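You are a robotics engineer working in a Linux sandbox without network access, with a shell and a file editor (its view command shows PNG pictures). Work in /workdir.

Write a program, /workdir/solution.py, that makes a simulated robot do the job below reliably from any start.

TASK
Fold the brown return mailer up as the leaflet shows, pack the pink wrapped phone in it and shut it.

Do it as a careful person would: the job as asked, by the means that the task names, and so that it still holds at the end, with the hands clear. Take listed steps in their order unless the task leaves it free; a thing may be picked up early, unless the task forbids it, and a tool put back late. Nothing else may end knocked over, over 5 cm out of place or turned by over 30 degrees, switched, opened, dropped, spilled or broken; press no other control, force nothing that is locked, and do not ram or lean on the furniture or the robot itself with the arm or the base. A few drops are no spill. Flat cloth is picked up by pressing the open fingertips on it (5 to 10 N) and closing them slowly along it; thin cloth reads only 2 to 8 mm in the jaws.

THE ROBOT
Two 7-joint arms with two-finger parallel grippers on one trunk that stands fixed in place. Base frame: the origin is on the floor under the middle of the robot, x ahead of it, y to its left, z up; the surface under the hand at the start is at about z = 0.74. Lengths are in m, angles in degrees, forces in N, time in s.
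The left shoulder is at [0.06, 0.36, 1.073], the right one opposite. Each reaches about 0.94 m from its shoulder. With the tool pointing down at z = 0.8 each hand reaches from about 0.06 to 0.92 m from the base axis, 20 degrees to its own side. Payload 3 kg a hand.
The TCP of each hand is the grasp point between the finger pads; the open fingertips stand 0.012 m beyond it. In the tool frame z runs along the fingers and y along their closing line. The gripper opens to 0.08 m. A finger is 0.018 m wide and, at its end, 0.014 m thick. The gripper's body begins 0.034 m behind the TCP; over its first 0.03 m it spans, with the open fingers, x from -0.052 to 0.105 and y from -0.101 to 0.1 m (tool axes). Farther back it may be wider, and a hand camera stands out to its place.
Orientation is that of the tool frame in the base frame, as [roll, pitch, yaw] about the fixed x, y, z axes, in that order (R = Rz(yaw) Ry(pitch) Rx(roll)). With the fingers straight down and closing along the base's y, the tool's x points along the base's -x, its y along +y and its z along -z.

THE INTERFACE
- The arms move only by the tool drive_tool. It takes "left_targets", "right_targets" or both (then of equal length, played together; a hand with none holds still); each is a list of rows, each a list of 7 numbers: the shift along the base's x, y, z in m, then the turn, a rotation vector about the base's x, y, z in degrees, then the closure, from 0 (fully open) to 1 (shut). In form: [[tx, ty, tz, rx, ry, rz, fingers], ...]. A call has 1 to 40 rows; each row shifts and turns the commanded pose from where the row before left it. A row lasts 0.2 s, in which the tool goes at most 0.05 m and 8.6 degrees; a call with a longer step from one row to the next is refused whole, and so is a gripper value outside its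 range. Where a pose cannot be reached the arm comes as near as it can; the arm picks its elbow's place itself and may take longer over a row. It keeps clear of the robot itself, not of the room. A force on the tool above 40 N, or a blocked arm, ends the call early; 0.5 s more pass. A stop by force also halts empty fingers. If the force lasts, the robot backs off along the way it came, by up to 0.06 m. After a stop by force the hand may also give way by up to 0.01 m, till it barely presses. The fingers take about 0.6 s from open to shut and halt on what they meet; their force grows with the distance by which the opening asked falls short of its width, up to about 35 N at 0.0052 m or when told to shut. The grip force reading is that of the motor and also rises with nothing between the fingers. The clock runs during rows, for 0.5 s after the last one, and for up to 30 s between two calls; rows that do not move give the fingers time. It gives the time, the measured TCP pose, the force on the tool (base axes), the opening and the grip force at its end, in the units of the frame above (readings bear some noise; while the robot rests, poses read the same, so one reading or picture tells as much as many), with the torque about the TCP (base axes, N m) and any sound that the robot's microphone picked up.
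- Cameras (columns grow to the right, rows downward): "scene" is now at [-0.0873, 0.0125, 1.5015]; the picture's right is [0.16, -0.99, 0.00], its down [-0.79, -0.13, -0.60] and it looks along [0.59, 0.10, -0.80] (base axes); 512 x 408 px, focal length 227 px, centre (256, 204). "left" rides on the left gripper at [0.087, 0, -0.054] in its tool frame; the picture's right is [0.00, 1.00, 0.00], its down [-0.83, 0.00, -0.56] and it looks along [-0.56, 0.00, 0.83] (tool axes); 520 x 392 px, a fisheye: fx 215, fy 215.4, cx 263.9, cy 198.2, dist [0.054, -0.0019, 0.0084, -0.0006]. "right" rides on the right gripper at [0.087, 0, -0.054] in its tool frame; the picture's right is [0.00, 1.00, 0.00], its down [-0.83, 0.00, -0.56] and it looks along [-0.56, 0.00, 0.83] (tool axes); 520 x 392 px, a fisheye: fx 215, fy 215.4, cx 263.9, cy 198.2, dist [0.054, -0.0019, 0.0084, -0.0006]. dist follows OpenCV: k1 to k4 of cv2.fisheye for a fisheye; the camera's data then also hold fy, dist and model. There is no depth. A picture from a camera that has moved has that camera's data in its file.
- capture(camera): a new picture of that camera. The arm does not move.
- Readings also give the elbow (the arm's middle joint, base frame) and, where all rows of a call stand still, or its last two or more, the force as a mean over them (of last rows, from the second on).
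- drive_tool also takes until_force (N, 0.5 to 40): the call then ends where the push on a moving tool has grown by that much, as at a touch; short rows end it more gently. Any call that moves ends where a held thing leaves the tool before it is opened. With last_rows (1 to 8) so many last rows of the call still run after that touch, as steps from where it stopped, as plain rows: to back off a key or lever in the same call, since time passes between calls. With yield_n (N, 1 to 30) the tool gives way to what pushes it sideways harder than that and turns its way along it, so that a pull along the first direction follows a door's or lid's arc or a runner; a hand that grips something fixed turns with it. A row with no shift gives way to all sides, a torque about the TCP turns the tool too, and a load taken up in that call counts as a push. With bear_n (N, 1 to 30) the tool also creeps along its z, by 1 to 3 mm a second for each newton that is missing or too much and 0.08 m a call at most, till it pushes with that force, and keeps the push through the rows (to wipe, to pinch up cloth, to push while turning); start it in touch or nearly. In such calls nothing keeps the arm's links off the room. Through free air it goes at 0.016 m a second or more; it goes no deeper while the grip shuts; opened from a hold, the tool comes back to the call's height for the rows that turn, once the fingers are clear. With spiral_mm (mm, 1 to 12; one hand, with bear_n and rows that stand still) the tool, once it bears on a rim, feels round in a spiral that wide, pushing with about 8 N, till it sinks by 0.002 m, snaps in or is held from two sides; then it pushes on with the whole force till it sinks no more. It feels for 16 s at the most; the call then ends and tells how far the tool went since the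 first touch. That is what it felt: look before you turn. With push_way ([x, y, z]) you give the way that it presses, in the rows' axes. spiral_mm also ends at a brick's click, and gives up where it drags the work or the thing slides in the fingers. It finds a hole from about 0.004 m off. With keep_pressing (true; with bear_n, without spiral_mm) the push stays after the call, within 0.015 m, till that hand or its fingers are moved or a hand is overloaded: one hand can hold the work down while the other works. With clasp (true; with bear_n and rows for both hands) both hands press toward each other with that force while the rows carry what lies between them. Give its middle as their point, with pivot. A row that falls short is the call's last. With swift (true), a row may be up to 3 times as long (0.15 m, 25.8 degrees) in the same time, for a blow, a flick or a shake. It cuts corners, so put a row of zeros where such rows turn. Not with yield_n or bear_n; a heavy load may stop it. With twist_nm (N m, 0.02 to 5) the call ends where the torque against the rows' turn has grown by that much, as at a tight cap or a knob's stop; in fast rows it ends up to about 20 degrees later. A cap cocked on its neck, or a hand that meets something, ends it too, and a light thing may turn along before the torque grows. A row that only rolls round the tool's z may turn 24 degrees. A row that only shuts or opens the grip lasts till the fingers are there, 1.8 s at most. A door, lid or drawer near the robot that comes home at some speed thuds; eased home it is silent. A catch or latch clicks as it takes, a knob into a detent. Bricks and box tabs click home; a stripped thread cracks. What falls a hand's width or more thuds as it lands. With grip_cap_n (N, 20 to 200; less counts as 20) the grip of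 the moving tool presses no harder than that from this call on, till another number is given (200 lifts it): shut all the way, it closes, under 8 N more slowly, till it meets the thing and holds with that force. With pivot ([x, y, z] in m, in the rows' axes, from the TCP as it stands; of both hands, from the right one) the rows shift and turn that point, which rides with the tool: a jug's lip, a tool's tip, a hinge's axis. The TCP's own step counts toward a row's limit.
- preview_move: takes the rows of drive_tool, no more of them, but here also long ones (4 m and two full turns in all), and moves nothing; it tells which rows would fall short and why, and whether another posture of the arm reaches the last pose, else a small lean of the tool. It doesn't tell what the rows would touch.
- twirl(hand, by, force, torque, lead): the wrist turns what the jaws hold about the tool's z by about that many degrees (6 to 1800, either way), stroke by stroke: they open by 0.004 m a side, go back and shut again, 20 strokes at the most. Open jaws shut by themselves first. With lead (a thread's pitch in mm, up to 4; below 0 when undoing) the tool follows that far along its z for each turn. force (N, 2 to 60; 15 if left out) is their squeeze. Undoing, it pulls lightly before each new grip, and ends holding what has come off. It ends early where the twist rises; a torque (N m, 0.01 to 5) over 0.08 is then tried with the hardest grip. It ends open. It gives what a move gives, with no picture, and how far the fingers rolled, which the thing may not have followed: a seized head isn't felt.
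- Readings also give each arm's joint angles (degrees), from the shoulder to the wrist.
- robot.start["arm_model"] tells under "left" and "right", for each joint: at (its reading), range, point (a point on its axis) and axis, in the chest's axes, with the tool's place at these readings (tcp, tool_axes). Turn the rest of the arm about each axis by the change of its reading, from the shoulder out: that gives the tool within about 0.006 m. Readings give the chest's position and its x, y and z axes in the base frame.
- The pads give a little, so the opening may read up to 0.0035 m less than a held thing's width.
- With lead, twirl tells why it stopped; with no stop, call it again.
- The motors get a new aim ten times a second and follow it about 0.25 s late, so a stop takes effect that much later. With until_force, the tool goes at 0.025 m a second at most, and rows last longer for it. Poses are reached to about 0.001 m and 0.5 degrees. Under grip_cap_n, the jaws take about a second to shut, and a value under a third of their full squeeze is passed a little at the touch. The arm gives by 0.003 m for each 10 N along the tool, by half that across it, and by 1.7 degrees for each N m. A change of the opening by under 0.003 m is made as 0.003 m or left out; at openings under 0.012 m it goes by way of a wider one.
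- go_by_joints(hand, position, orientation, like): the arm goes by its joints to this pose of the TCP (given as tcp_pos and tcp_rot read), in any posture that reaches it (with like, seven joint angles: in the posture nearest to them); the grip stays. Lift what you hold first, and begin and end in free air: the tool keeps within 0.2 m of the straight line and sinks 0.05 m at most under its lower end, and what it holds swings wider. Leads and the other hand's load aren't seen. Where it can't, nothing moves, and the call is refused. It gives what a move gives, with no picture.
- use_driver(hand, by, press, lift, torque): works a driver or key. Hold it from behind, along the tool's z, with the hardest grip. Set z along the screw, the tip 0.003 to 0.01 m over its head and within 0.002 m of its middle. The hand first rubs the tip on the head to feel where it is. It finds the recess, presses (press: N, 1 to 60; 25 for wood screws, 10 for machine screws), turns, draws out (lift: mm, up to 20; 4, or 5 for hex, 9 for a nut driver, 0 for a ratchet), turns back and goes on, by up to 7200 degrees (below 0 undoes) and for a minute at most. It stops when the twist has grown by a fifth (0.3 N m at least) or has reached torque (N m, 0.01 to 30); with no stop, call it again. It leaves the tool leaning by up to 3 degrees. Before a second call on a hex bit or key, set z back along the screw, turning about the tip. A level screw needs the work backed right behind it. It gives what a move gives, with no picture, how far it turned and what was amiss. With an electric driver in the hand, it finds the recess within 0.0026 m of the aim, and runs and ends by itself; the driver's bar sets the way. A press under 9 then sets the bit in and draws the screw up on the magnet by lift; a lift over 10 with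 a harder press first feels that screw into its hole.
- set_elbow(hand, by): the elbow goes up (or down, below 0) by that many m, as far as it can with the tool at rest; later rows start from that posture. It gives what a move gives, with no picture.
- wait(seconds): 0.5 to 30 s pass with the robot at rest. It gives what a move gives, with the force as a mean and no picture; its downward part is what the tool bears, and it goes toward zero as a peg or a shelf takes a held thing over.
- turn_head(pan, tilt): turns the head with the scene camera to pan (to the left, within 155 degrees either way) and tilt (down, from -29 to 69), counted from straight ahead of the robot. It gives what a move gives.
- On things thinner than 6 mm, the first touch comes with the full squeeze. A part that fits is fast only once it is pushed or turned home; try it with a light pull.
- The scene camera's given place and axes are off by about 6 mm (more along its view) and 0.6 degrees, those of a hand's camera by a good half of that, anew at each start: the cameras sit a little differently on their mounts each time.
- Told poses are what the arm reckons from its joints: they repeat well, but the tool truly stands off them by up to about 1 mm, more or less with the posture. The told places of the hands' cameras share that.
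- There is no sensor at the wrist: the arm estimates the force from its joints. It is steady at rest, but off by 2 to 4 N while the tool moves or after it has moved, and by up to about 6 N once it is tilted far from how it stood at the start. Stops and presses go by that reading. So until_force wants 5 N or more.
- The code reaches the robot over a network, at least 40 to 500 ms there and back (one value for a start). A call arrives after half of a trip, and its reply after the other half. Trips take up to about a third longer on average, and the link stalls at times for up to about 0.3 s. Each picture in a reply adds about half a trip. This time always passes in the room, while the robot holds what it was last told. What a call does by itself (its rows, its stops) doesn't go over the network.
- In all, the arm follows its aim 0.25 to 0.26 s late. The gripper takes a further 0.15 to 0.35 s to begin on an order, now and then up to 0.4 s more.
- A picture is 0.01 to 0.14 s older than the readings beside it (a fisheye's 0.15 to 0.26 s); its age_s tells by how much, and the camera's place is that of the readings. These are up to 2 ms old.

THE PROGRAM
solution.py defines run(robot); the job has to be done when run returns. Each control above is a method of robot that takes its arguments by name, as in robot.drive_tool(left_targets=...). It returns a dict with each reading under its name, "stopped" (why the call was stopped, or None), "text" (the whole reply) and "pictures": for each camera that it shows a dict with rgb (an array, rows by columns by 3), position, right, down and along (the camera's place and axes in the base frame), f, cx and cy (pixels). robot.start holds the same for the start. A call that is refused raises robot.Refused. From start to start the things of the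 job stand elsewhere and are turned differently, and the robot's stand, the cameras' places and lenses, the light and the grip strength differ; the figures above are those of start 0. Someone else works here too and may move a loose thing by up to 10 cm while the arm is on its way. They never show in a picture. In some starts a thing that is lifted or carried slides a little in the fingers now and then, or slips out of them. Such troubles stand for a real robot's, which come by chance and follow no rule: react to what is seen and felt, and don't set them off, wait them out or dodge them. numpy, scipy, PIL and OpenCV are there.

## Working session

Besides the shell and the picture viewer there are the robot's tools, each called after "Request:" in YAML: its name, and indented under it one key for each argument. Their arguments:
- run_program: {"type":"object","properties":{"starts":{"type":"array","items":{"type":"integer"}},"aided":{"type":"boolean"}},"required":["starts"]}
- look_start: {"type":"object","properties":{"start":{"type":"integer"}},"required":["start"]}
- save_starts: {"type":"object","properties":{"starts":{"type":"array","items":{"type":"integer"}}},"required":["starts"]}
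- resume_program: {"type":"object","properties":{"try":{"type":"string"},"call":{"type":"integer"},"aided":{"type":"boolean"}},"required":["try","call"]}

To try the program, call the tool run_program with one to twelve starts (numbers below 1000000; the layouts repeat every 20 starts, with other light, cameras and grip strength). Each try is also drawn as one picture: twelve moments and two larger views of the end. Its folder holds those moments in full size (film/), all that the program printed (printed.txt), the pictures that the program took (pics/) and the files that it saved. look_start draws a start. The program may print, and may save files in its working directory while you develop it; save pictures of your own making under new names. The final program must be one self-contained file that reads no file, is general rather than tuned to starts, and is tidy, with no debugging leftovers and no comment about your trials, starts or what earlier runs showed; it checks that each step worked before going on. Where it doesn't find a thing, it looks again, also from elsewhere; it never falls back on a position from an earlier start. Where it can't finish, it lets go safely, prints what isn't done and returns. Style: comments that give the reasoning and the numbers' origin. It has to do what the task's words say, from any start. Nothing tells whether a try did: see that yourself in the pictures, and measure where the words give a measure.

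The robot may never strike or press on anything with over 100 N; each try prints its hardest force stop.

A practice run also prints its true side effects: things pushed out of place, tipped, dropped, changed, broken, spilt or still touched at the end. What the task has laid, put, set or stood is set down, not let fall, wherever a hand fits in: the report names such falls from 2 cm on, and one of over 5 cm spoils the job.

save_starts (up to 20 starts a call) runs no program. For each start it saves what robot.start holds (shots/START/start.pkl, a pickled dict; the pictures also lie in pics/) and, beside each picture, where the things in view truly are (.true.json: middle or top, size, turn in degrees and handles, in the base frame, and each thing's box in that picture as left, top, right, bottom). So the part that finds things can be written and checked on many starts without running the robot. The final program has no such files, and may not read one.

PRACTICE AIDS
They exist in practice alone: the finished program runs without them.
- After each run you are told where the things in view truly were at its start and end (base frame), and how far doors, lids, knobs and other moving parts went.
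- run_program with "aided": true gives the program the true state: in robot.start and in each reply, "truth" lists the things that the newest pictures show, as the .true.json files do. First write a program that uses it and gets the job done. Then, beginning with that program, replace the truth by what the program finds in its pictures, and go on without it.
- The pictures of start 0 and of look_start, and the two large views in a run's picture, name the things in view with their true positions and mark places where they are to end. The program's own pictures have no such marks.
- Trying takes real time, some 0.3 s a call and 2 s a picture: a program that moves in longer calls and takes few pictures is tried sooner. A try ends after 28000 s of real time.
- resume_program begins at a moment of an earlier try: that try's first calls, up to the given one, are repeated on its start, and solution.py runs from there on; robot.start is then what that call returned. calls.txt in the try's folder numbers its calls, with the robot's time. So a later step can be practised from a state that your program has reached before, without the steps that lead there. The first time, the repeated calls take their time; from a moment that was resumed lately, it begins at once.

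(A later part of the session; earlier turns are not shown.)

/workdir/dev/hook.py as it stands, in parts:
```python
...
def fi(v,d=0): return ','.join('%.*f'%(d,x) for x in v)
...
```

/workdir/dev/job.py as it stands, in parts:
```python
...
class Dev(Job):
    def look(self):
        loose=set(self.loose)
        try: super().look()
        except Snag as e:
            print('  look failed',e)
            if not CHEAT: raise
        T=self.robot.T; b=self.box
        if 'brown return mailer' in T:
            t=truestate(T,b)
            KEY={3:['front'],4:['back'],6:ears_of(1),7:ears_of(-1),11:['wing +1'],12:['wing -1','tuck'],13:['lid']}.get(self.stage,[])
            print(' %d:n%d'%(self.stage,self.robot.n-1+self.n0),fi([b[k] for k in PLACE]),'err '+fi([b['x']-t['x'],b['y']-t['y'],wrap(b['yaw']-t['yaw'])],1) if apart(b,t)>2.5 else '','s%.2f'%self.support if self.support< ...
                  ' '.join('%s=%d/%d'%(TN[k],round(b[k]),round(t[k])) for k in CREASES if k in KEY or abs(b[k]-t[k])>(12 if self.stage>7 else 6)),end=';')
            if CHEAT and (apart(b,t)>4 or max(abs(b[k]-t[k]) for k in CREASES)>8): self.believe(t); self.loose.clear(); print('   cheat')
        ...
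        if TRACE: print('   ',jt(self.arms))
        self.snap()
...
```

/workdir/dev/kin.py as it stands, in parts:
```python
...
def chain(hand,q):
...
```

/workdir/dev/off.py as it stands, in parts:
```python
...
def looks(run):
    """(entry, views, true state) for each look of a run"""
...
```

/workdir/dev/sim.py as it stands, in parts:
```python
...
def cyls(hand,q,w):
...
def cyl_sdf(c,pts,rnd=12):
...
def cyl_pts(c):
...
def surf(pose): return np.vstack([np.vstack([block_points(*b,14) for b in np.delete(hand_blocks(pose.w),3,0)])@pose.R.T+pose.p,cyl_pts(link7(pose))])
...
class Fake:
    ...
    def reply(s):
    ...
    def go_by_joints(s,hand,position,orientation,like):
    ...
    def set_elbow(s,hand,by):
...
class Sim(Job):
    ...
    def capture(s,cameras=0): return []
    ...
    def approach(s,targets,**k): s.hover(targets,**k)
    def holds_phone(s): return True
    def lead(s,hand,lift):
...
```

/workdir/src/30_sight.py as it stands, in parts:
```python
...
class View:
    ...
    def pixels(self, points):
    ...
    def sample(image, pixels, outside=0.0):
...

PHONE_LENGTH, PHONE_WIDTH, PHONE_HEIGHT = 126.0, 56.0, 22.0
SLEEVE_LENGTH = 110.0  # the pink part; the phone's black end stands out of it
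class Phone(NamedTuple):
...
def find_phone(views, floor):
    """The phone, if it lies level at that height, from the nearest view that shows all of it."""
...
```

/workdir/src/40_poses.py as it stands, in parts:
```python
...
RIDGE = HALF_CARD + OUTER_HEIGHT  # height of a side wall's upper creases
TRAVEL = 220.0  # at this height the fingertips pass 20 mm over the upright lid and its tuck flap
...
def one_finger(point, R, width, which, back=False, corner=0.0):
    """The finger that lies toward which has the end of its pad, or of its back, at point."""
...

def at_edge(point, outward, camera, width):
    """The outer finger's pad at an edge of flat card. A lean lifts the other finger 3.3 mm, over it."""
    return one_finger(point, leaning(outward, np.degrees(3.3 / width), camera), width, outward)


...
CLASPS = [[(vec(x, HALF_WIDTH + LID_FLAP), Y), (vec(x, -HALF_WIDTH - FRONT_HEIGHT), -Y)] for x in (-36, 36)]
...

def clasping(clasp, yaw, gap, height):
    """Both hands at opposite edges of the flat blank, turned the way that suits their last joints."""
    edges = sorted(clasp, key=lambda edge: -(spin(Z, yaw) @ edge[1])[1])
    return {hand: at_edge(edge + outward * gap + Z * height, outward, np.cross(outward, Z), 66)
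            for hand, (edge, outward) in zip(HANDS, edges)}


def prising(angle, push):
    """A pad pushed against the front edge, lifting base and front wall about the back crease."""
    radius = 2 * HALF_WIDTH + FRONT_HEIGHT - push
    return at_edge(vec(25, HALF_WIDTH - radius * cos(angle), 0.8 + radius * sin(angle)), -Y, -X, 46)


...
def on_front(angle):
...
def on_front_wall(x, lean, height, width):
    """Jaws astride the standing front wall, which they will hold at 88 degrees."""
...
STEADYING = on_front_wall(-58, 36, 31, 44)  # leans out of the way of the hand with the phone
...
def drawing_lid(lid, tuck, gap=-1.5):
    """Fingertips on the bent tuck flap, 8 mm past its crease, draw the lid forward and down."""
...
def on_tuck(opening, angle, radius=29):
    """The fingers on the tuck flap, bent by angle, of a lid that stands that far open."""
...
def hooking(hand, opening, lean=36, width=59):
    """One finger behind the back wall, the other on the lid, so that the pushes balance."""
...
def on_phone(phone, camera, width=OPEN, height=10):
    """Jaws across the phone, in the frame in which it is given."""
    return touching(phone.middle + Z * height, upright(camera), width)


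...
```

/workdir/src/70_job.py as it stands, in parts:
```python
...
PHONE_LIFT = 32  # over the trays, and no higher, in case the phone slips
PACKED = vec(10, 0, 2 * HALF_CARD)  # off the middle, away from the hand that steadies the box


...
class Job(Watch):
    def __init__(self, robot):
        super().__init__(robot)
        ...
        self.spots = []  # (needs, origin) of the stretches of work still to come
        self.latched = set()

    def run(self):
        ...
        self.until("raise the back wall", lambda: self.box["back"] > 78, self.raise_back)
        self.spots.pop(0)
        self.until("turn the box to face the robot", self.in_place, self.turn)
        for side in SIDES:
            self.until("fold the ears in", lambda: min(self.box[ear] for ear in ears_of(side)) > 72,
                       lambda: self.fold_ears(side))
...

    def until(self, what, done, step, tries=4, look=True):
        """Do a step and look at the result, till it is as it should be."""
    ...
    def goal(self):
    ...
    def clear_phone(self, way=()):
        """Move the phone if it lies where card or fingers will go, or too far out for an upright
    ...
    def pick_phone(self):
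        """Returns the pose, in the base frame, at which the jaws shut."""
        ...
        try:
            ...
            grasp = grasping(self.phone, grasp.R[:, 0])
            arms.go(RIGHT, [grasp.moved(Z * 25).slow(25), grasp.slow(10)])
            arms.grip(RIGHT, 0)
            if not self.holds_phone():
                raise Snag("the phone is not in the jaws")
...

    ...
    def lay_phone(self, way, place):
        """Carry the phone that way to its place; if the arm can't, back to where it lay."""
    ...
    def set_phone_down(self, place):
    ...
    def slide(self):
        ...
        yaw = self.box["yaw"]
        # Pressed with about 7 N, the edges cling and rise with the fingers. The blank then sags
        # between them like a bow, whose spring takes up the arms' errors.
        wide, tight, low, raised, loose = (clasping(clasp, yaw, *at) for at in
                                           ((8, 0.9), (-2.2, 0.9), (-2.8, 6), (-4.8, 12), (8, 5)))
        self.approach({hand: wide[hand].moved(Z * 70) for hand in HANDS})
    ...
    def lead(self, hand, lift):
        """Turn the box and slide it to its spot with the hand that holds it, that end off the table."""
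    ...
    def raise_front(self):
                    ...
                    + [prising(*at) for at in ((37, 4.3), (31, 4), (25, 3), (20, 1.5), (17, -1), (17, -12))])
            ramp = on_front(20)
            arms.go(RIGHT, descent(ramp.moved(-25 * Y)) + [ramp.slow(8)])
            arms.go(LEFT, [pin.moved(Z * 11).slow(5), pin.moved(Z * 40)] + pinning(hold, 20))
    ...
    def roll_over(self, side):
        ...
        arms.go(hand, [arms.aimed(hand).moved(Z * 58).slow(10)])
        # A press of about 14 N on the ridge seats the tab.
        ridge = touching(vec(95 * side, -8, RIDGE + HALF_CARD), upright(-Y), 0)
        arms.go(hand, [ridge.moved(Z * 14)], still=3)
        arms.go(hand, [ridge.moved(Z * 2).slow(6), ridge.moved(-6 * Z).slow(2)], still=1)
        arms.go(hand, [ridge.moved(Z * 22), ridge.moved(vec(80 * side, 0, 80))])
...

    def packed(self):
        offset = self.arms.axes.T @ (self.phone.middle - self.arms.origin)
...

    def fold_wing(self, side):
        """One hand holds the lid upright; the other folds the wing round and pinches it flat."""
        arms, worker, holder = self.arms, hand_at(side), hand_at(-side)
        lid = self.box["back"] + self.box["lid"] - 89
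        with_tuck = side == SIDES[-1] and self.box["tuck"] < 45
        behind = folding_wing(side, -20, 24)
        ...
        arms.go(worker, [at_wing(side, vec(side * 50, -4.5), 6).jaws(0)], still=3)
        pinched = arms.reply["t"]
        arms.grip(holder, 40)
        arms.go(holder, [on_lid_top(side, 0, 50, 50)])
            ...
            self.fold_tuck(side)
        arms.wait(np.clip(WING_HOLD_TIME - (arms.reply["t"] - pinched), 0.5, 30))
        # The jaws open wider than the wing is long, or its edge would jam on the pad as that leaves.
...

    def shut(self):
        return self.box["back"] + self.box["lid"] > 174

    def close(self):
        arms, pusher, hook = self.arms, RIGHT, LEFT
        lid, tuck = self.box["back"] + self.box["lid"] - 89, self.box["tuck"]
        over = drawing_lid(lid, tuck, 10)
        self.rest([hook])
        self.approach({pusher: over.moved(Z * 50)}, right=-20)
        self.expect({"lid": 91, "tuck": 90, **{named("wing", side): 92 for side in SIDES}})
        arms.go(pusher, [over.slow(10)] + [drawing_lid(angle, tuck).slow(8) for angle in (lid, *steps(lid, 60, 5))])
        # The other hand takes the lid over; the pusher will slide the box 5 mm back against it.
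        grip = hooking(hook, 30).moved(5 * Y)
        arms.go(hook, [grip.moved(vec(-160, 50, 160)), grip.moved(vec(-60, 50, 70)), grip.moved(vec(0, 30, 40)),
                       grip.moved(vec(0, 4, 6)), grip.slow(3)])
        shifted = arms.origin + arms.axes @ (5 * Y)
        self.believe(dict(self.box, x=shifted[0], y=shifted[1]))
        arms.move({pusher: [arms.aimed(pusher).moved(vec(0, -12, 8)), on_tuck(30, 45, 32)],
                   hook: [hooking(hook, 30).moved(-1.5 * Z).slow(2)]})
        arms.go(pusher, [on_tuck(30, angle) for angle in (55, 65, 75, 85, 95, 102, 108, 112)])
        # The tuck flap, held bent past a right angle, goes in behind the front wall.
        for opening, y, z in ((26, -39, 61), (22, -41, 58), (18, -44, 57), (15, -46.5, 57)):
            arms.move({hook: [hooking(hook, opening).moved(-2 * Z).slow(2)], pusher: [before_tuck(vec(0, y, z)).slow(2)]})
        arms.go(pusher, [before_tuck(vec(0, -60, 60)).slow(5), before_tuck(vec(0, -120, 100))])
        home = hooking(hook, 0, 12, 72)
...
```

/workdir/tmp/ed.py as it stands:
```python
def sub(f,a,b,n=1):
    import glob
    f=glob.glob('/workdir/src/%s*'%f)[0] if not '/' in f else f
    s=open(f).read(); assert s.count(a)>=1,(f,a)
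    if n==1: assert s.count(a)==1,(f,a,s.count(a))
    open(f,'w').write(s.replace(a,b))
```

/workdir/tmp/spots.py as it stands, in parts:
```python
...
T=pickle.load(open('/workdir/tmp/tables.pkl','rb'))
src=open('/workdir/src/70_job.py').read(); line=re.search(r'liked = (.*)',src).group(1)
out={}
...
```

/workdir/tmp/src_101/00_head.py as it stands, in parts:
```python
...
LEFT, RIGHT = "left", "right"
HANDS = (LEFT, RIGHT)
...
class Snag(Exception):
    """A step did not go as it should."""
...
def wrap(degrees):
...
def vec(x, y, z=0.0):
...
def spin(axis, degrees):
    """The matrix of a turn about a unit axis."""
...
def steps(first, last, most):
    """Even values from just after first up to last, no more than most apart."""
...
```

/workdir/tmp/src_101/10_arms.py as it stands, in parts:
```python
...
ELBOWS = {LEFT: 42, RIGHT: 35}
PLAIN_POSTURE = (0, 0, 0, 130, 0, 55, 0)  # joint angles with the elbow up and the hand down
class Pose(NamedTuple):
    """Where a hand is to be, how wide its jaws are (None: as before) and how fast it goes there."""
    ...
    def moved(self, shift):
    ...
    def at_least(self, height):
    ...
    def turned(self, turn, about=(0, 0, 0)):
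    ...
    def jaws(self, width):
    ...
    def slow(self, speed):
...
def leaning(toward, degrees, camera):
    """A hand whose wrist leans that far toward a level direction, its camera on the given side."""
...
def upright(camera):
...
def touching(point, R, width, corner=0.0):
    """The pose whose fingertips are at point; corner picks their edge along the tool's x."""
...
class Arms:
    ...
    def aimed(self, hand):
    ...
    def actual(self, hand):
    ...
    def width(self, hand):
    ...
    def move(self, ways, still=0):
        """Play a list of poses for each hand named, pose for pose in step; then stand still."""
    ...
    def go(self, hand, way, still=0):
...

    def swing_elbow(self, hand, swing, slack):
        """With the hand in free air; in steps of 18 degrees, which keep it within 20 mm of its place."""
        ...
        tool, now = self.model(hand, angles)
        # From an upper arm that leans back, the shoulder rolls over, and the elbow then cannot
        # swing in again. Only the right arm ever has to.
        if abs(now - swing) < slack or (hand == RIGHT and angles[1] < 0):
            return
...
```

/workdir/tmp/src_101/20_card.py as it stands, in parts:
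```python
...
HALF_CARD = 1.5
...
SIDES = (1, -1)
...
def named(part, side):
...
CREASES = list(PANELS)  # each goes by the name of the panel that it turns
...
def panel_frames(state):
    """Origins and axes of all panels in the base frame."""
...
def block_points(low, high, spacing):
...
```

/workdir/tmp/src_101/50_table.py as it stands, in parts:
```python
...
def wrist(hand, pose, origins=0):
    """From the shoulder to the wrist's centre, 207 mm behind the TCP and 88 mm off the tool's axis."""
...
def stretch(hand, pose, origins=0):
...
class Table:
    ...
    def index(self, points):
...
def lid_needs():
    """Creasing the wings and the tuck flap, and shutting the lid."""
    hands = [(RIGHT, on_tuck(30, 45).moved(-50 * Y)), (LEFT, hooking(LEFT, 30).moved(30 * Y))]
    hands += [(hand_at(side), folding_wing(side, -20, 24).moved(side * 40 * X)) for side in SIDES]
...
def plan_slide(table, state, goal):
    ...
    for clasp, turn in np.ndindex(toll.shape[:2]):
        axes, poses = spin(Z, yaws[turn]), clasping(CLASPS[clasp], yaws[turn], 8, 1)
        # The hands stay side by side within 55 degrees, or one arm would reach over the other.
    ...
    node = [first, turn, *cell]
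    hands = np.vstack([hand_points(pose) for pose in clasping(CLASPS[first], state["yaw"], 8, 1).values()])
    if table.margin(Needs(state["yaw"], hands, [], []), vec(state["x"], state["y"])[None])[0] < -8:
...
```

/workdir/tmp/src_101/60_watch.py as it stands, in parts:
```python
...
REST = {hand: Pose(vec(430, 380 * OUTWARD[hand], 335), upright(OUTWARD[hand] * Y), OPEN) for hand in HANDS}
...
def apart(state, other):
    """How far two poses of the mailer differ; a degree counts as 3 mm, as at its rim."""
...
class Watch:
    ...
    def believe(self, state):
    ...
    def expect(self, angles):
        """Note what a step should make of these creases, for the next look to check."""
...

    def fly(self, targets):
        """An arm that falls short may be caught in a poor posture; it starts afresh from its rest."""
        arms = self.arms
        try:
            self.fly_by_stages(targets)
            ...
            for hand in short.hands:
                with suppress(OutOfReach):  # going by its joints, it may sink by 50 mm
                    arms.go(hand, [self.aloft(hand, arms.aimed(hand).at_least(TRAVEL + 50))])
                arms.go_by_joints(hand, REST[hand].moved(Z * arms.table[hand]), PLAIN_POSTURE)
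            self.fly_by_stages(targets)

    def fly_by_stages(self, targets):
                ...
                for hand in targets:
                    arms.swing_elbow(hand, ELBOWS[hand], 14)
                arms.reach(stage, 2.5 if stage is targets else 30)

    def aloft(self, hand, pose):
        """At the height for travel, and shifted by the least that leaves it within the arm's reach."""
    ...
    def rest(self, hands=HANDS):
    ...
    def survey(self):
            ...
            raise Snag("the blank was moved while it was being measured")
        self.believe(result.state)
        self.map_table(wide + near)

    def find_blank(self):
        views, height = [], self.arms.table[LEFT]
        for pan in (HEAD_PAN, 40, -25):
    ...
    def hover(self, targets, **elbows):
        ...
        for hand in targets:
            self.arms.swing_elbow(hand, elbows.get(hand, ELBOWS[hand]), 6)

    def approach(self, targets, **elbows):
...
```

```bash
cd /workdir; export OMP_NUM_THREADS=1; cat dev/kin.py | head -30; cat > tmp/guard.py <<'P'
__name__='x'
exec(open('/workdir/dev/sim.py').read())
rows=[]
for f in sorted(glob.glob('/workdir/runs/*/log.jsonl')):
    if f.split('/')[3]<'085': continue
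    for l in open(f):
        e=json.loads(l)
        if 'left_joint angles' not in e or e['call']=='capture': continue
        for h in HANDS:
            q=np.array(e[h+'_joint angles']); blk=any("robot's body" in x and h in x for x in e['extra'])
            if q[3]>166 or blk:
                c,pose=cyls(h,q,60); P,A,p,R=chain(h,q); S=P[1]
                pts=[cyl_pts(k) for k in (c[0],c[1],c[3],c[4])]+[surf(pose)]
                col=(S+Z*60,S-Z*333,60); ax=(S-100*A[1],S+100*A[1],60); up=(S,P[2],58)
                rows.append((q[3],blk,f.split('/')[3],e['n'],h[0],fi(q),[int(min(cyl_sdf(k,x).min() for x in pts)) for k in (col,ax,up)],int(np.linalg.norm(P[4]-S)),int(stretch(h,Pose(p-Z*740,R)))))
seen=set()
for r in sorted(rows,key=lambda r:-r[0]):
    key=(r[1],r[2],r[3]//8)
    if key in seen or (r[0]<168.5 and not r[1]): continue
    seen.add(key); print('BLK' if r[1] else '   ',*r[2:])
P
python3 tmp/guard.py | head -50
```

```text
import pickle
MODEL=pickle.load(open('/workdir/shots/17/start.pkl','rb'))['arm_model']
LIM=np.array(MODEL[LEFT]['range'])
def chain(hand,q):
    m=MODEL[hand]; R,t=np.eye(3),vec(0,0,1073.1); P=[];A=[];F=[]
    for p,a,by in zip(np.multiply(m['point'],1000),np.array(m['axis']),np.subtract(q,m['at'])):
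        a=a/np.linalg.norm(a); P.append(R@p+t); A.append(R@a); T=spin(a,by); R,t=R@T,t+R@(p-T@p); F.append((R,t))
    return np.array(P),np.array(A),R@np.multiply(m['tcp'],1000)+t,R@Rotation.from_matrix(np.array(m['tool_axes']).T).as_matrix()
def swivel(hand,q):
    P=chain(hand,q)[0]; l=P[4]-P[0]; l/=np.linalg.norm(l); up=Z-l*l[2]; up/=np.linalg.norm(up); e=P[3]-P[0]
    return OUTWARD[hand]*np.degrees(np.arctan2(e@np.cross(up,l),e@up))
def track(hand,q,p,R,n=40,pull=0,q0=None):
    q=np.array(q,float); _,_,p0,R0=chain(hand,q); rv=Rotation.from_matrix(R@R0.T).as_rotvec()
    for s in list(np.linspace(0,1,n+1)[1:])+[1,1]:
        P,A,pc,Rc=chain(hand,q); J=np.vstack([np.cross(A,pc-P).T/1000,A.T])
        e=np.r_[(p0+(p-p0)*s-pc)/1000,Rotation.from_matrix(Rotation.from_rotvec(rv*s).as_matrix()@R0@Rc.T).as_rotvec()]
        free=np.ones(7,bool); dq=np.zeros(7)
        for _ in range(3):
            Jf=J[:,free]; dq[free]=np.degrees(Jf.T@np.linalg.solve(Jf@Jf.T+1e-4*np.eye(6),e-J[:,~free]@np.radians(dq[~free])))
            c=np.clip(q+dq,LIM[:,0]+1,LIM[:,1]-1); over=(np.abs(c-q-dq)>1e-9)&free
            if not over.any(): break
            dq[over]=(c-q)[over]; free&=~over
        q=np.clip(q+dq*min(1,20/np.abs(dq).max().clip(1e-9)),LIM[:,0]+1,LIM[:,1]-1)
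    return q
    085_start19 10 l 79,-87,-51,174,-54,86,39 [28, 24, 52] 213 186
    100_start2 46 r -22,2,53,174,-16,6,46 [92, 46, 86] 213 211
    100_start2 51 r -40,2,70,174,-20,6,50 [86, 46, 81] 213 210
    100_start2 448 r -64,3,93,174,-24,7,52 [81, 34, 78] 213 208
    100_start2 490 r -64,2,92,174,-23,7,52 [82, 35, 79] 213 209
    102_start2 351 l 51,-13,-18,174,81,18,-136 [94, 84, 101] 213 167
    102_start2 352 l 51,-13,-18,174,81,18,-136 [94, 84, 101] 213 167
BLK 100_start1 113 l 81,-13,-69,174,-48,16,6 [51, 11, 59] 214 196
    100_start1 116 l 81,-13,-69,174,-48,16,6 [51, 11, 59] 214 196
    100_start2 447 r -64,3,92,174,-24,7,52 [82, 35, 78] 214 209
    085_start2 10 l 61,-80,-48,174,-49,80,22 [34, 32, 58] 214 191
BLK 100_start1 103 l -108,34,119,174,-54,37,10 [37, 12, 54] 214 192
BLK 100_start1 104 l -108,34,119,174,-54,37,10 [37, 12, 54] 214 192
    102_start10 458 l -7,-27,37,174,53,35,-109 [94, 62, 103] 214 193
    100_start2 469 r -59,3,88,174,-21,7,50 [87, 41, 82] 215 211
    100_start2 472 r -59,2,88,174,-20,7,50 [87, 41, 82] 215 211
    100_start2 511 r -63,3,91,174,-25,7,52 [81, 35, 78] 215 210
    100_start2 512 r -63,3,91,174,-25,7,53 [81, 34, 78] 215 210
    098_start17 25 l -127,26,130,173,41,25,-122 [98, 51, 106] 217 204
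    102_start10 319 l -105,60,68,173,-23,20,83 [90, 47, 82] 218 214
    100_start1 111 l 54,-47,-34,173,-30,53,-4 [64, 78, 76] 219 211
    102_start10 14 l 48,-45,-38,173,-29,44,-29 [65, 76, 78] 220 213
    102_start10 16 l 48,-45,-38,173,-29,44,-30 [65, 76, 78] 220 213
    100_start0 57 l -60,-31,88,172,76,32,-89 [98, 57, 108] 221 181
    099_start0 50 l -36,-3,38,172,11,11,-62 [110, 82, 116] 224 223
    099_start0 36 l -60,-57,94,172,89,56,-93 [105, 64, 114] 226 181
    100_start1 102 l -118,50,138,172,-38,57,2 [61, 66, 73] 226 214
BLK 102_start10 103 l 96,-7,-96,172,-31,8,-128 [83, 40, 79] 226 218
    102_start10 104 l 96,-7,-96,172,-31,8,-128 [83, 41, 79] 226 218
    100_start0 200 l -89,38,98,171,-30,-9,-35 [77, 38, 81] 227 219
    085_start15 10 l 26,-46,-4,171,-2,50,-10 [104, 117, 106] 227 227
    085_start16 10 l -11,-48,-12,171,-6,53,-51 [102, 114, 103] 229 228
    102_start10 30 l -12,-46,38,171,44,51,-80 [96, 76, 117] 229 213
BLK 102_start10 73 l 96,-8,-98,171,-33,9,-127 [83, 39, 79] 229 220
    102_start10 74 l 97,-8,-98,171,-33,9,-127 [83, 40, 79] 229 220
BLK 102_start10 118 l 97,-8,-98,171,-33,9,-126 [83, 39, 79] 229 220
    102_start10 119 l 97,-8,-98,171,-33,9,-126 [83, 39, 79] 229 220
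    100_start0 55 l 36,-49,-41,171,-37,56,-13 [65, 71, 76] 230 218
    100_start1 124 l 66,-53,-46,171,-42,60,6 [58, 57, 72] 230 214
    102_start10 129 l 80,-10,-83,171,-40,12,-122 [75, 30, 75] 230 217
    102_start10 99 l 82,-10,-85,171,-40,12,-122 [76, 32, 75] 231 218
    099_start1 52 l -29,-2,47,170,8,12,-51 [121, 80, 118] 233 232
    102_start10 69 l 82,-12,-86,170,-44,13,-120 [74, 27, 73] 232 217
    100_start0 178 l -111,46,107,170,6,18,-86 [119, 77, 116] 233 233
    102_start10 84 l 83,-12,-87,170,-43,13,-120 [74, 27, 74] 233 218
BLK 102_start10 88 l 83,-12,-87,170,-43,13,-120 [74, 27, 74] 233 218
    102_start10 89 l 83,-12,-87,170,-43,13,-120 [74, 27, 74] 233 218
    102_start10 33 l 23,-31,-10,170,-5,31,-17 [107, 121, 108] 234 234
    100_start0 233 l -76,25,101,170,-14,-21,-29 [104, 65, 101] 235 233
    100_start0 175 l -111,54,101,170,-18,21,-68 [96, 60, 97] 236 234
```

```bash
cd /workdir; python3 tmp/lg.py 102_start18 385 520 | grep -v go_b | grep -E "Rtop|Rinn|Ltop|Linn|click" | cut -c1-170; python3 tmp/lg.py 102_start18 404 416 | grep -v go_b | cut -c1-170
```

```text
386 driv 658 l:-62,-53,38 F-1,-0,6 w3 r:192,-24,22 F2,-1,2 w0  Rinn=5 Rtop=6 Rout=11 | 462,262,-90
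387 driv 663 l:-63,-52,38 F-1,1,6 w3 r:206,-23,58 F1,-1,1 w0  Rinn=1 Rtop=1 Rout=24 | 461,261,-90
391 driv 678 l:-63,-53,38 F-4,-0,7 w3 r:80,-2,61 F-1,-1,1 w44  Rtop=81 Rinn=9 Rout=91 Rbear=90 | 462,262,-90
392 driv 679 l:-63,-52,38 F-4,-0,7 w3 r:77,-1,40 F0,-1,4 w36  Rinn=28 Rtop=98 | 461,262,-90
393 driv 681 l:-63,-52,38 F-2,-0,-0 w3 r:80,-1,33 F0,0,1 w29  Rinn=44 | 461,262,-90 stopped in row 4 (right hand): the held thing left the tool; the commanded pose is now
395 driv 683 l:-62,-53,38 F-3,1,-1 w3 r:83,-0,28 F2,-1,5 w23  Rinn=56 | 462,263,-90
396 driv 684 l:-62,-53,38 F-3,1,-2 w3 r:84,-0,28 F2,-1,10 w21  Rinn=66 Rtop=93 | 462,263,-90
397 driv 686 l:-62,-53,38 F-3,1,-1 w3 r:85,-0,28 F1,-3,14 w19  Rinn=80 Rtop=82 | 462,263,-90
398 driv 687 l:-63,-52,38 F1,1,-2 w3 r:86,0,28 F-4,-2,5 w18  Rinn=84 | 461,261,-90
399 driv 688 l:-63,-53,38 F-2,0,-1 w3 r:89,0,29 F-1,-2,-0 w12  Rinn=108 Rtop=70 | 462,262,-90 stopped in row 2 (right hand): the held thing left the tool; the commanded p
404 driv 698 l:-63,-53,38 F-0,-0,-0 w3 r:90,-1,21 F-1,-1,-0 w9  Rinn=102 Rtop=78 | 462,262,-90
406 driv 703 l:-63,-52,38 F-1,-0,0 w3 r:89,0,21 F-1,-1,-2 w10  Rinn=99 Rtop=81 | 461,262,-90 heard: click
435 driv 743 l:-195,-27,22 F-3,-1,-1 w0 r:60,-53,39 F3,0,5 w3  Linn=4 Ltop=5 Lout=9 | 464,261,-91
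436 driv 746 l:-211,-22,58 F-1,-0,-1 w0 r:60,-54,39 F-0,2,4 w3  Linn=1 Ltop=1 Lout=23 | 463,262,-90
438 driv 754 l:-84,-1,61 F-2,1,3 w44 r:59,-54,39 F2,1,6 w3  Ltop=81 Linn=10 Lout=91 Lfear=90 Lbear=90 | 463,261,-90
439 driv 757 l:-80,-0,39 F0,-2,2 w36 r:60,-53,39 F0,1,4 w3  Ltop=99 Linn=31 | 462,262,-90
440 driv 758 l:-82,0,31 F0,1,2 w30  Linn=47 | 462,262,-90
441 driv 759 l:-84,-0,27 F2,1,4 w25 r:60,-53,39 F-0,1,4 w3  Linn=56 | 462,262,-90
442 driv 761 l:-84,0,26 F4,-0,10 w23 r:60,-53,39 F-2,2,4 w3  Linn=60 Lout=89 | 462,263,-90
443 driv 762 l:-88,0,24 F0,-1,0 w17 r:59,-53,39 F-1,1,-0 w3  Linn=92 Ltop=77 | 462,262,-90 stopped in row 2 (left hand): the held thing left the tool; the commanded pose 
446 driv 765 l:-91,-1,25 F2,0,-1 w10 r:60,-53,39 F-3,-1,1 w3  Linn=105 Ltop=75 | 462,263,-90 stopped in row 2 (left hand): the held thing left the tool; the commanded pos
447 driv 766 l:-90,-1,21 F0,-0,-0 w13 r:60,-53,39 F-1,-0,1 w3  Linn=98 Ltop=81 | 462,263,-90 heard: click
451 driv 773 l:-95,-7,60 F0,-4,18 w0 r:60,-52,39 F-1,1,-0 w3  Ltop=90 Linn=89 | 461,263,-90
404 driv 698 l:-63,-53,38 F-0,-0,-0 w3 r:90,-1,21 F-1,-1,-0 w9  Rout=90 Rinn=102 Rtop=78 Rbear=90 Rfear=90 Lfear=86 fwall=88 Lbear=85 bwall=86 | 462,262,-90
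405 driv 700 l:-63,-53,38 F-1,-0,0 w3 r:90,-1,25 F0,-1,-1 w16  | 462,262,-90
406 driv 703 l:-63,-52,38 F-1,-0,0 w3 r:89,0,21 F-1,-1,-2 w10  Rinn=99 Rtop=81 | 461,262,-90 heard: click
407 driv 704 l:-63,-53,38 F-2,-0,-0 w3 r:89,-1,21 F-0,-2,-2 w26  bwall=88 | 462,262,-90
408 driv 706 r:90,-1,80 F-1,-0,-0 w26  | 462,262,-90
409 driv 708 l:-63,-53,38 F-1,-0,-0 w3 r:95,-9,75 F0,-1,-0 w0  | 462,262,-90
410 driv 710 l:-62,-53,38 F-3,0,-0 w3 r:94,-9,60 F1,-1,10 w0  | 462,263,-90
411 driv 711 l:-63,-53,38 F-2,0,-0 w3 r:174,-9,141 F0,-2,-2 w0  | 462,262,-90
412 driv 713 l:-63,-52,38 F-1,-0,0 w40 r:174,-8,141 F0,-3,-2 w0  | 461,262,-90
413 driv 714 l:-83,-54,78 F-1,0,-1 w40 r:175,-8,141 F-0,-3,-1 w0  | 461,262,-90
416 driv 718 l:-84,-53,221 F-0,0,-1 w40 r:174,-9,220 F0,0,-2 w0  | 461,262,-90
```

```bash
cd /workdir; python3 tmp/lg.py 102_start18 505 526 | grep -v go_b | cut -c1-170;  python3 tmp/lg.py 102_start15 385 404 | grep -v go_b | cut -c1-170; cat > tmp/ph.py <<'P'
exec(open('/workdir/dev/off.py').read())
for run in ('102_start2','102_start10','102_start15','102_start18','100_start4'):
    o=[]
    for e,views,t,T in looks(run):
        P=T.get('pink wrapped phone')
        if P and P['centre'][2]>0.7525 and e['tag']=='locate' and t['lid']<30:
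            ph=find_phone(views,t['z']); o.append('None' if ph is None else fi([*(spin(Z,t['yaw']).T@(ph.middle-np.multiply(P['centre'],1000)))[:2],wrap(2*(ph.yaw-P['yaw']))/2],1))
    print(run,*o)
P
OMP_NUM_THREADS=1 python3 tmp/ph.py
```

```text
506 driv 858 l:52,139,194 F-2,0,-1 w59 r:227,72,154 F1,-0,-1 w50  | 459,127,-90
511 driv 861 l:53,108,142 F-1,1,-1 w59 r:227,73,154 F2,-1,-2 w50  | 459,127,-90
512 driv 863 l:54,108,142 F-1,1,-1 w3  lid=-29 | 459,127,-90
513 driv 865 l:54,58,157 F-0,2,-1 w3 r:227,78,154 F2,0,-2 w50  tuck=4 lid=-5 bwall=91 | 454,127,-90
514 driv 870 l:55,57,157 F-1,2,-1 w3 r:66,53,114 F2,-1,0 w16  Rwing=165 | 455,128,-90
515 driv 871 l:54,53,157 F-0,2,-0 w3 r:65,50,114 F2,-2,1 w6  Rwing=172 tuck=1 lid=-2 | 460,128,-91
516 driv 873 l:54,52,157 F0,1,-1 w40 r:66,51,114 F2,-0,1 w6  | 462,129,-92
517 driv 874 l:53,52,207 F-0,0,-0 w50 r:65,52,114 F-0,-0,0 w6  | 462,129,-93
518 wait 889 l:53,51,207 F-0,1,-0 w50 r:65,51,114 F0,-1,0 w6  | 463,129,-93
519 driv 891 l:54,53,207 F-0,0,0 w50 r:165,56,142 F1,1,-0 w72  Rwing=104 lid=-13 | 462,130,-94
520 driv 893 l:53,53,220 F-0,0,-0 w50 r:165,55,220 F2,-1,-1 w72  | 462,130,-94
521 driv 895 l:-52,28,220 F-1,1,0 w80 r:163,40,221 F0,-1,-0 w80  | 462,130,-94
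524 driv 899 l:-158,3,220 F-1,0,-1 w80 r:162,25,221 F-1,-0,-2 w80  | 462,130,-94
387 driv 732 l:-231,70,153 F-0,2,-1 w50 r:-55,71,154 F-1,1,0 w60  | 433,94,-94
388 driv 735 l:-230,70,153 F-0,2,-1 w50 r:-53,71,154 F-1,1,1 w3  | 433,95,-94
389 driv 736 l:-230,70,153 F0,2,-0 w50 r:-53,52,156 F-1,2,3 w3  lid=-2 | 433,95,-94
390 driv 741 l:-67,51,113 F-1,1,-1 w16 r:-54,56,156 F1,2,4 w3  Lwing=162 tuck=3 lid=-4 | 430,94,-94
391 driv 743 l:-66,51,113 F1,-0,-1 w6 r:-54,53,156 F1,3,4 w3  Lwing=172 tuck=1 lid=-2 | 433,93,-93
392 driv 745 l:-65,51,113 F-0,3,-0 w6 r:-54,52,155 F-1,1,2 w40  | 436,92,-91
393 driv 746 l:-65,51,113 F-0,3,-1 w6 r:-53,52,205 F-1,0,2 w50  | 436,92,-91
394 driv 751 l:-65,50,113 F0,0,-0 w6 r:-25,48,144 F0,2,5 w50  tuck=120 lid=0 | 437,92,-91
395 driv 753 l:-65,50,113 F-1,1,-1 w6 r:-24,44,229 F-0,1,0 w50  tuck=62 | 437,92,-91
396 wait 760 l:-65,51,113 F-3,1,2 w6 r:-25,44,229 F-0,0,0 w50  | 437,91,-90
397 driv 763 l:-165,54,141 F1,3,-0 w72 r:-25,45,229 F-0,1,1 w50  Lwing=104 lid=-11 | 436,91,-90
398 driv 765 l:-165,54,220 F0,2,-0 w72 r:-25,45,229 F-0,0,1 w50  | 436,91,-90
399 driv 767 l:-164,32,220 F0,2,-0 w80 r:67,27,224 F0,1,0 w80  | 436,91,-90
403 driv 773 l:-162,9,220 F1,1,-2 w80 r:158,9,218 F-0,2,0 w80  | 436,91,-90
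102_start2 7.6,0.1,-0.9 8.8,-0.7,1.5 8.4,-1.5,-0.5
102_start10 -25.5,0.7,0.3 -26.4,-1.0,1.1 -25.5,-0.2,-0.4
102_start15 -26.2,-2.4,-0.4 -27.7,-2.3,0.7 -26.6,-0.4,-0.4
102_start18 6.3,-0.0,-0.7 6.5,-0.3,0.6 8.0,0.5,0.1 7.6,1.0,-0.8 21.7,1.0,0.3 6.0,0.0,-0.6
100_start4 -24.7,-0.5,-0.1 -26.9,-0.4,0.1 -25.2,0.0,0.3
```

```bash
cd /workdir; export OMP_NUM_THREADS=1; python3 - <<'P'
exec(open('tmp/ed.py').read())
# clasp lean
sub('40','''def at_edge(point, outward, camera, width):
    """The outer finger's pad at an edge of flat card. A lean lifts the other finger 3.3 mm, over it."""
    return one_finger(point, leaning(outward, np.degrees(3.3 / width), camera), width, outward)''','''def at_edge(point, outward, camera, width, lean):
    """The outer finger's pad at an edge of flat card. The lean lifts the other finger over it."""
    return one_finger(point, leaning(outward, lean, camera), width, outward)''')
sub('40','def clasping(clasp, yaw, gap, height):','def clasping(clasp, yaw, gap, height, lean):')
sub('40','outward, np.cross(outward, Z), 66)\n','outward, np.cross(outward, Z), 60, lean)\n')
sub('40','-Y, -X, 46)','-Y, -X, 46, 4)')
sub('40','''def prising(angle, push):''','''# Gap, height and lean in a clasp. Pressed with about 8 N, the edges cling to the pads and rise with
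# them; the pads then lean, so that an edge that creeps goes up them and not off their ends.
CLASP_OPEN, CLASP_TIGHT, CLASP_RAISED = (8, 0.9, 3.2), (-2.2, 0.9, 3.2), (-4.8, 14, 13)


def prising(angle, push):''')
sub('70','''        # Pressed with about 7 N, the edges cling and rise with the fingers. The blank then sags
        # between them like a bow, whose spring takes up the arms' errors.
        wide, tight, low, raised, loose = (clasping(clasp, yaw, *at) for at in
                                           ((8, 0.9), (-2.2, 0.9), (-2.8, 6), (-4.8, 12), (8, 5)))''','''        wide, tight, low, raised, loose = (clasping(clasp, yaw, *at) for at in
                                           (CLASP_OPEN, CLASP_TIGHT, (-2.8, 6, 7), CLASP_RAISED, (8, 5, 7)))''')
sub('50','clasping(CLASPS[clasp], yaws[turn], 8, 1)','clasping(CLASPS[clasp], yaws[turn], 8, 1, 8)')
sub('50','''clasping(CLASPS[first], state["yaw"], 8, 1)''','''clasping(CLASPS[first], state["yaw"], *CLASP_OPEN)''')
# phone
sub('40','''    """Jaws across the phone, in the frame in which it is given."""
    return touching(phone.middle + Z * height, upright(camera), width)''','''    """Jaws across the phone; 10 mm off its middle, away from the hand that will steady the box."""
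    return touching(phone.middle + 10 * camera + Z * height, upright(camera), width)''')
sub('70','''PACKED = vec(10, 0, 2 * HALF_CARD)  # off the middle, away from the hand that steadies the box
''','''PACKED = Phone(vec(0, 0, 2 * HALF_CARD), 0)  # 10 mm off the middle, a wing would land on it
''')
sub('70','''            arms.go(RIGHT, [grasp.moved(Z * 25).slow(25), grasp.slow(10)])
            arms.grip(RIGHT, 0)
''','''            arms.go(RIGHT, [grasp.moved(Z * 25).slow(25), grasp.slow(6)])
            if arms.actual(RIGHT).p[2] > grasp.p[2] + 4:
                raise Snag("a finger has come down on the phone")
            arms.grip(RIGHT, 0)
''')
sub('70','''        self.spots.pop(0)
        for side in SIDES:
            self.until("fold the lid's wings", lambda: self.box[named("wing", side)] > 88,
                       lambda: self.fold_wing(side))''','''        self.spots.pop(0)
        self.until("bring the box to a spot with room for the lid", self.in_place, self.bring)
        for side in SIDES:
            self.until("fold the lid's wings", lambda: self.wing_done(side), lambda: self.fold_wing(side))''')
sub('70','''        self.latched = set()
''','''        self.latched = set()  # the sides whose tab was heard to click
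        self.pinched = set()  # the sides whose wing was felt flat on the lid
''')
a=open('src/70_job.py').read(); i=a.index('    def packed(self):'); j=a.index('    def fold_wing(self, side):')
a=a[:i]+'''    def phone_offset(self):
        return self.arms.axes.T @ (self.phone.middle - self.arms.origin)

    def packed(self):
        """From aside the walls hide part of the phone, so that it seems up to 30 mm off."""
        return (np.abs(self.phone_offset()[:2]) < (45, 28)).all()

    def steady(self):
        self.approach({LEFT: STEADYING.moved(Z * 70)})
        self.arms.go(LEFT, [STEADYING.moved(Z * 35), STEADYING.slow(12)])
        self.arms.grip(LEFT, 0)

    def pack(self):
        if self.clear_phone():
            return
        arms = self.arms
        self.steady()
        self.pick_phone()
        # The hand is wider than the box: it comes in over the front wall and pushes the lid back.
        self.expect({"lid": -30})
        place = on_phone(PACKED, X, 0)
        x, y, _ = arms.aimed(RIGHT).p
        way = [(230, y, 29)] * int(x < 220 and y > 0) + [(230, -105, 29), (5, -105, 29), (5, -105, 47), (5, 0, 47)]
        self.lay_phone([place.moved(point) for point in way], place)
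        self.centre_phone(place)
        arms.go(RIGHT, [place.jaws(None).moved(at).slow(15) for at in (vec(0, -60, 70), vec(120, -80, 120))])
        self.spots[0] = self.spots[-1]
        self.bring(held=True)

    def centre_phone(self, place):
        """It may have slid in the jaws. They never come nearer to the other hand than at place."""
        for _ in range(2):
            seen = find_phone(self.capture([RIGHT]), self.box["z"] + 2 * HALF_CARD)
            self.phone = seen or self.phone
            off = self.phone_offset()[0]
            if not self.packed() or abs(off) < 5:
                return
            grasp, place = place.moved(X * max(off, 0)), place.moved(X * max(-off, 0))
            self.arms.go(RIGHT, [grasp.jaws(None).moved(Z * 45), grasp.jaws(None).slow(6)])
            self.arms.grip(RIGHT, 0)
            self.arms.go(RIGHT, [grasp.moved(Z * 8).slow(4)])
            self.set_phone_down(place)

    def bring(self, held=False):
        """Lead the packed box by its front wall."""
        arms, offset = self.arms, self.phone_offset()
        if not held:
            self.steady()
        self.lead(LEFT, 3)
        self.phone = Phone(arms.origin + arms.axes @ offset, self.box["yaw"])
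        arms.grip(LEFT, 36)
        # The hand straightens as it rises, or its wrist would come too near its shoulder.
        arms.go(LEFT, [on_front_wall(-60, lean, height, 36).slow(15) for lean, height in ((26, 58), (0, 90))])

    def wing_done(self, side):
        """The wing is seen nearly edge on, so its angle is only good to 25 degrees."""
        return side in self.pinched and self.box[named("wing", side)] > 65

'''+a[j:]
i=a.index('    def shut(self):')
a=a[:i]+'''    def shut(self):
        return self.box["back"] + self.box["lid"] > 179

    def close(self):
        # Left to itself the lid springs back to 45 degrees; past 68 its tuck flap is in and holds it.
        if self.box["lid"] > 68:
            return self.press_lid()
        if apart(self.box, self.goal()) > 35 and self.box["lid"] < 10:
            return self.bring()
        arms, pusher, hook = self.arms, RIGHT, LEFT
        lid, tuck = self.box["back"] + self.box["lid"] - 89, self.box["tuck"]
        over = drawing_lid(lid, tuck, 10)
        self.rest([hook])
        if arms.rolled_over(pusher):
            self.start_afresh(pusher)
        self.approach({pusher: over.moved(Z * 50)}, right=-20)
        self.expect({"lid": 91, "tuck": 90, **{named("wing", side): 100 for side in SIDES}})
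        arms.go(pusher, [over.slow(10)] + [drawing_lid(angle, tuck).slow(8) for angle in (lid, *steps(lid, 60, 5))])
        # The other hand takes the lid over; the pusher slides the box some 6 mm back against it.
        grip = hooking(hook, 30).moved(6 * Y)
        arms.go(hook, [grip.moved(vec(-160, 50, 160)), grip.moved(vec(-60, 50, 70)), grip.moved(vec(0, 30, 40)),
                       grip.moved(vec(0, 6, 6)), grip.slow(3)])
        self.crept(6 * Y)
'''+a[a.index('        arms.move({pusher: [arms.aimed(pusher).moved(vec(0, -12, 8))'):]
a=a.rstrip('\n')+'''

    def press_lid(self):
        """Straight down, which does not slide the box; 4 mm of overtravel make about 12 N."""
        home = touching(vec(0, -28, RIDGE), upright(X), 24)
        self.rest([LEFT])
        self.approach({RIGHT: home.moved(Z * 90)})
        self.expect({"lid": 91, "tuck": 90})
        self.arms.go(RIGHT, [home.moved(Z * 32), home.moved(-3 * Z).slow(1.5)], still=2)
        self.arms.go(RIGHT, [home.moved(Z * 30).slow(8)])

'''
open('src/70_job.py','w').write(a)
sub('70','''        """One hand holds the lid upright; the other folds the wing round and pinches it flat."""
''','''        """One hand holds the lid upright; the other folds the wing round and pinches it flat."""
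        if apart(self.box, self.goal()) > 35:
            return self.bring()
''')
sub('70','''        pinched = arms.reply["t"]
''','''        begun = arms.reply["t"]
        if 3 * HALF_CARD < arms.width(worker) < 5 * HALF_CARD:  # two layers of card
            self.pinched.add(side)
''')
sub('70','(arms.reply["t"] - pinched)','(arms.reply["t"] - begun)')
sub('70','''        # A press of about 14 N on the ridge seats the tab.
        ridge = touching(vec(95 * side''','''        # A press of about 20 N on the ridge seats the tab.
        ridge = touching(vec(96 * side''')
sub('70','ridge.moved(-6 * Z).slow(2)]','ridge.moved(-8.5 * Z).slow(1.5)]')
sub('70','''            ramp = on_front(20)
''','''            self.crept(2.5 * Y)
            start, ramp = 24, on_front(20).moved(2.5 * Y)  # the edge lands well up the fingers
''')
# watch
sub('60','''    def fly(self, targets):''','''    def crept(self, shift):
        """Note that a push has slid the mailer by so much in its own frame."""
        x, y, _ = self.arms.origin + self.arms.axes @ shift
        self.believe(dict(self.box, x=x, y=y))

    def start_afresh(self, hand):
        """To the hand's rest in a plain posture. Going by its joints, it may sink by 50 mm."""
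        arms = self.arms
        with suppress(OutOfReach):
            arms.go(hand, [self.aloft(hand, arms.aimed(hand).at_least(TRAVEL + 50))])
        arms.go_by_joints(hand, REST[hand].moved(Z * arms.table[hand]), PLAIN_POSTURE)

    def fly(self, targets):''')
sub('60','''        """An arm that falls short may be caught in a poor posture; it starts afresh from its rest."""
        arms = self.arms
''','''        """An arm that falls short may be caught in a poor posture, so it starts afresh."""
''')
sub('60','''                with suppress(OutOfReach):  # going by its joints, it may sink by 50 mm
                    arms.go(hand, [self.aloft(hand, arms.aimed(hand).at_least(TRAVEL + 50))])
                arms.go_by_joints(hand, REST[hand].moved(Z * arms.table[hand]), PLAIN_POSTURE)
            self.fly_by_stages''','''                self.start_afresh(hand)
            self.fly_by_stages''')
sub('60','''                    arms.swing_elbow(hand, ELBOWS[hand], 14)
''','''                    self.set_elbow(hand, stage[hand], ELBOWS[hand], 14)
''')
sub('60','''            self.arms.swing_elbow(hand, elbows.get(hand, ELBOWS[hand]), 6)
''','''            self.set_elbow(hand, targets[hand], elbows.get(hand, ELBOWS[hand]), 6)
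''')
sub('60','''    def aloft(self, hand, pose):''','''    def set_elbow(self, hand, pose, swing, slack):
        """For a move to pose. Within 220 mm of its shoulder, a swung wrist's bulge would meet it."""
        near = np.linalg.norm(wrist(hand, pose.turned(self.arms.axes), self.arms.origin)[:2])
        self.arms.swing_elbow(hand, np.interp(near, (220, 245), (min(swing, 15), swing)), slack)

    def aloft(self, hand, pose):''')
sub('60','''                self.believe(result.state)
                self.loose.clear()
''','''                self.believe(result.state)
                if "lid" in self.loose and self.box["lid"] > 60:
                    self.box["lid"] = lid_by_print(self.views[1:], self.box)
                self.loose.clear()
''')
sub('10','''        # From an upper arm that leans back, the shoulder rolls over, and the elbow then cannot
        # swing in again. Only the right arm ever has to.
''','''        # From an upper arm that leans back, the shoulder would roll over. Only the left arm may.
''')
sub('10','''    def swing_elbow(self''','''    def rolled_over(self, hand):
        """With its first joint turned to the back, an arm cannot swing its elbow inward."""
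        first, second = self.reply[hand + "_joint angles"][:2]
        return abs(first) > 90 and second < 0

    def swing_elbow(self''')
sub('30','''PHONE_LENGTH, PHONE_WIDTH''','''def lid_by_print(views, state):
    """The lid's angle at which two cameras see the same print on it.

    The box's outline hardly changes over the lid's last 15 degrees, but this is good to one.
    """
    spots, lid = block_points(vec(-70, 10, -HALF_CARD), vec(70, 92, -HALF_CARD), 1.5), CREASES.index("lid")
    prints = [cv2.GaussianBlur(view.picture["rgb"][..., 2].astype(np.float32), (0, 0), 1) for view in views]

    def likeness(angle):
        origins, axes = panel_frames(dict(state, lid=angle))
        points = origins[lid] + spots @ axes[lid].T
        return np.corrcoef([view.sample(image, view.pixels(points)[None])[0] for view, image in zip(views, prints)])[0, 1]

    return max(np.arange(30.0, 100), key=likeness)


PHONE_LENGTH, PHONE_WIDTH''')
sub('50','''    hands = [(RIGHT, on_tuck(30, 45).moved(-50 * Y)), (LEFT, hooking(LEFT, 30).moved(30 * Y))]''','''    hands = [(RIGHT, on_tuck(30, 45).moved(-50 * Y)), (LEFT, hooking(LEFT, 30).moved(30 * Y)), (LEFT, STEADYING)]''')
P
sed -i 's/    def holds_phone(s): return True/    def holds_phone(s): return True\n    def centre_phone(s,place): s.phone=Phone(s.arms.origin,0)\n    def wing_done(s,side): return s.box[named("wing",side)]>65/' dev/sim.py
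sed -i "s/KEY={3:\['front'\],4:\['back'\],6:ears_of(1),7:ears_of(-1),11:\['wing +1'\],12:\['wing -1','tuck'\],13:\['lid'\]}/KEY={3:['front'],4:['back'],8:['top +1'],9:['top -1'],13:['tuck'],14:['lid']}/; s/(12 if self.stage>7 else 6)/(20 if self.stage>7 else 12)/" dev/job.py
(python3 dev/sim.py "[0,1,2,3,4,5,6,7,8,9]" > tmp/s1.txt &  python3 dev/sim.py "[10,11,12,13,14,15,16,17,18,19]" > tmp/s2.txt; wait); cat tmp/s1.txt tmp/s2.txt | grep -v "^  t[0-9]"
```

```text
SNAG shut the lid it does not work after several tries
0 ['460,110', '485,140', '430,90'] S:5/15 park 675,-175,180 S:5/15 T:14/12
SNAG shut the lid it does not work after several tries
1 ['460,110', '465,60', '430,90'] S:18/30 park 649,-258,150 S:18/30 T:16/14
SNAG shut the lid it does not work after several tries
2 ['410,110', '445,90', '370,120'] t:11/9 park 576,-231,180 t:11/9
SNAG shut the lid it does not work after several tries
3 ['460,110', '465,190', '430,100'] t:13/11 park 662,-94,180 t:13/11
  look_out:5 gap 4 L3; hh -4 2.2
  bring:9<pack:15 gap 4 L3
SNAG shut the lid it does not work after several tries
4 ['460,110', '475,140', '430,90'] T:15/13 park 702,-173,150 T:15/13
SNAG shut the lid it does not work after several tries
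5 ['450,110', '465,70', '430,90'] S:19/34 park 618,-253,180 S:19/34 t:19/17
  roll_over:22<fold_side:27 SHORT l 2
SNAG shut the lid it does not work after several tries
6 ['450,110', '465,150', '430,90'] S:14/28 park 627,-190,210 S:14/28 t:18/16
SNAG shut the lid it does not work after several tries
7 ['450,110', '465,140', '410,90'] t:10/8 park 628,-180,270 t:10/8
SNAG shut the lid it does not work after several tries
8 ['460,110', '465,130', '430,90'] t:16/14 park 664,-153,180 t:16/14
  hover:2<feel_table:9 SHORT l 9
SNAG shut the lid it does not work after several tries
9 ['450,110', '465,90', '430,90'] t:10/38 park 646,-227,150 t:10/38 S:17/30 t:17/15
SNAG shut the lid it does not work after several tries
10 ['430,110', '435,60', '400,90'] T:11/9 park 596,-256,270 T:11/9
  hover:2<feel_table:9 SHORT l 2
SNAG shut the lid it does not work after several tries
11 ['450,110', '465,60', '430,90'] t:16/14 park 643,-263,150 t:16/14
  hover:2<slide:8 SHORT r 2
SNAG shut the lid it does not work after several tries
12 ['470,110', '465,60', '430,90'] t:15/13 park 344,-162,300 t:15/13
SNAG shut the lid it does not work after several tries
13 ['460,110', '475,90', '430,90'] S:6/24 park 360,-184,270 S:6/24 t:22/20
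  straighten_back:9<fold_side:26 SHORT r 5
  RESET left start_afresh:5<look_out:5
SNAG shut the lid it does not work after several tries
14 ['400,110', '405,90', '370,90'] T:5/55 park 600,-222,180 T:5/55 t:18/52 S:19/36 t:21/19
  look_out:5 SHORT l 67
  fold_ears:30 SHORT l 28
  bring:9<pack:15 SHORT l 19
  start_afresh:4<look_out:5 SHORT l 97
SNAG shut the lid it does not work after several tries
15 ['490,150', '525,120', '440,110'] t:19/17 park 798,-152,150 t:19/17
SNAG shut the lid it does not work after several tries
16 ['450,110', '465,130', '430,90'] t:17/15 park 349,-146,270 t:17/15
SNAG shut the lid it does not work after several tries
17 ['450,110', '465,90', '430,90'] t:10/8 park 669,-214,150 t:10/8
  RESET left start_afresh:5<hover:2
SNAG shut the lid it does not work after several tries
18 ['520,180', '455,260', '460,140'] t:7/41 S:14/36 t:26/24
  look_out:5 gap -23 L3; hh -14 0.0
  hover:2<slide:8 SHORT l 315
  start_afresh:4<hover:2 SHORT l 67
  bring:9<pack:15 gap -39 L0; hh -23 8.2
SNAG shut the lid it does not work after several tries
19 ['420,110', '445,110', '370,90'] S:15/30 park 606,-234,300 S:15/30 t:19/17
  look_out:5 SHORT l 9Traceback (most recent call last):
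  File "<stdin>", line 218, in <module>
  File "<string>", line 5, in sub
AssertionError: ('/workdir/src/30_sight.py', 'PHONE_LENGTH, PHONE_WIDTH', 3)
```

```bash
cd /workdir; export OMP_NUM_THREADS=1; grep -c "def lid_by_print" src/30_sight.py; grep -n "STEADYING" src/50_table.py; grep -n "def rolled_over\|def crept\|def press_lid" src/*.py
```

```text
0
src/10_arms.py:204:    def rolled_over(self, hand):
src/60_watch.py:49:    def crept(self, shift):
src/70_job.py:499:    def press_lid(self):
```

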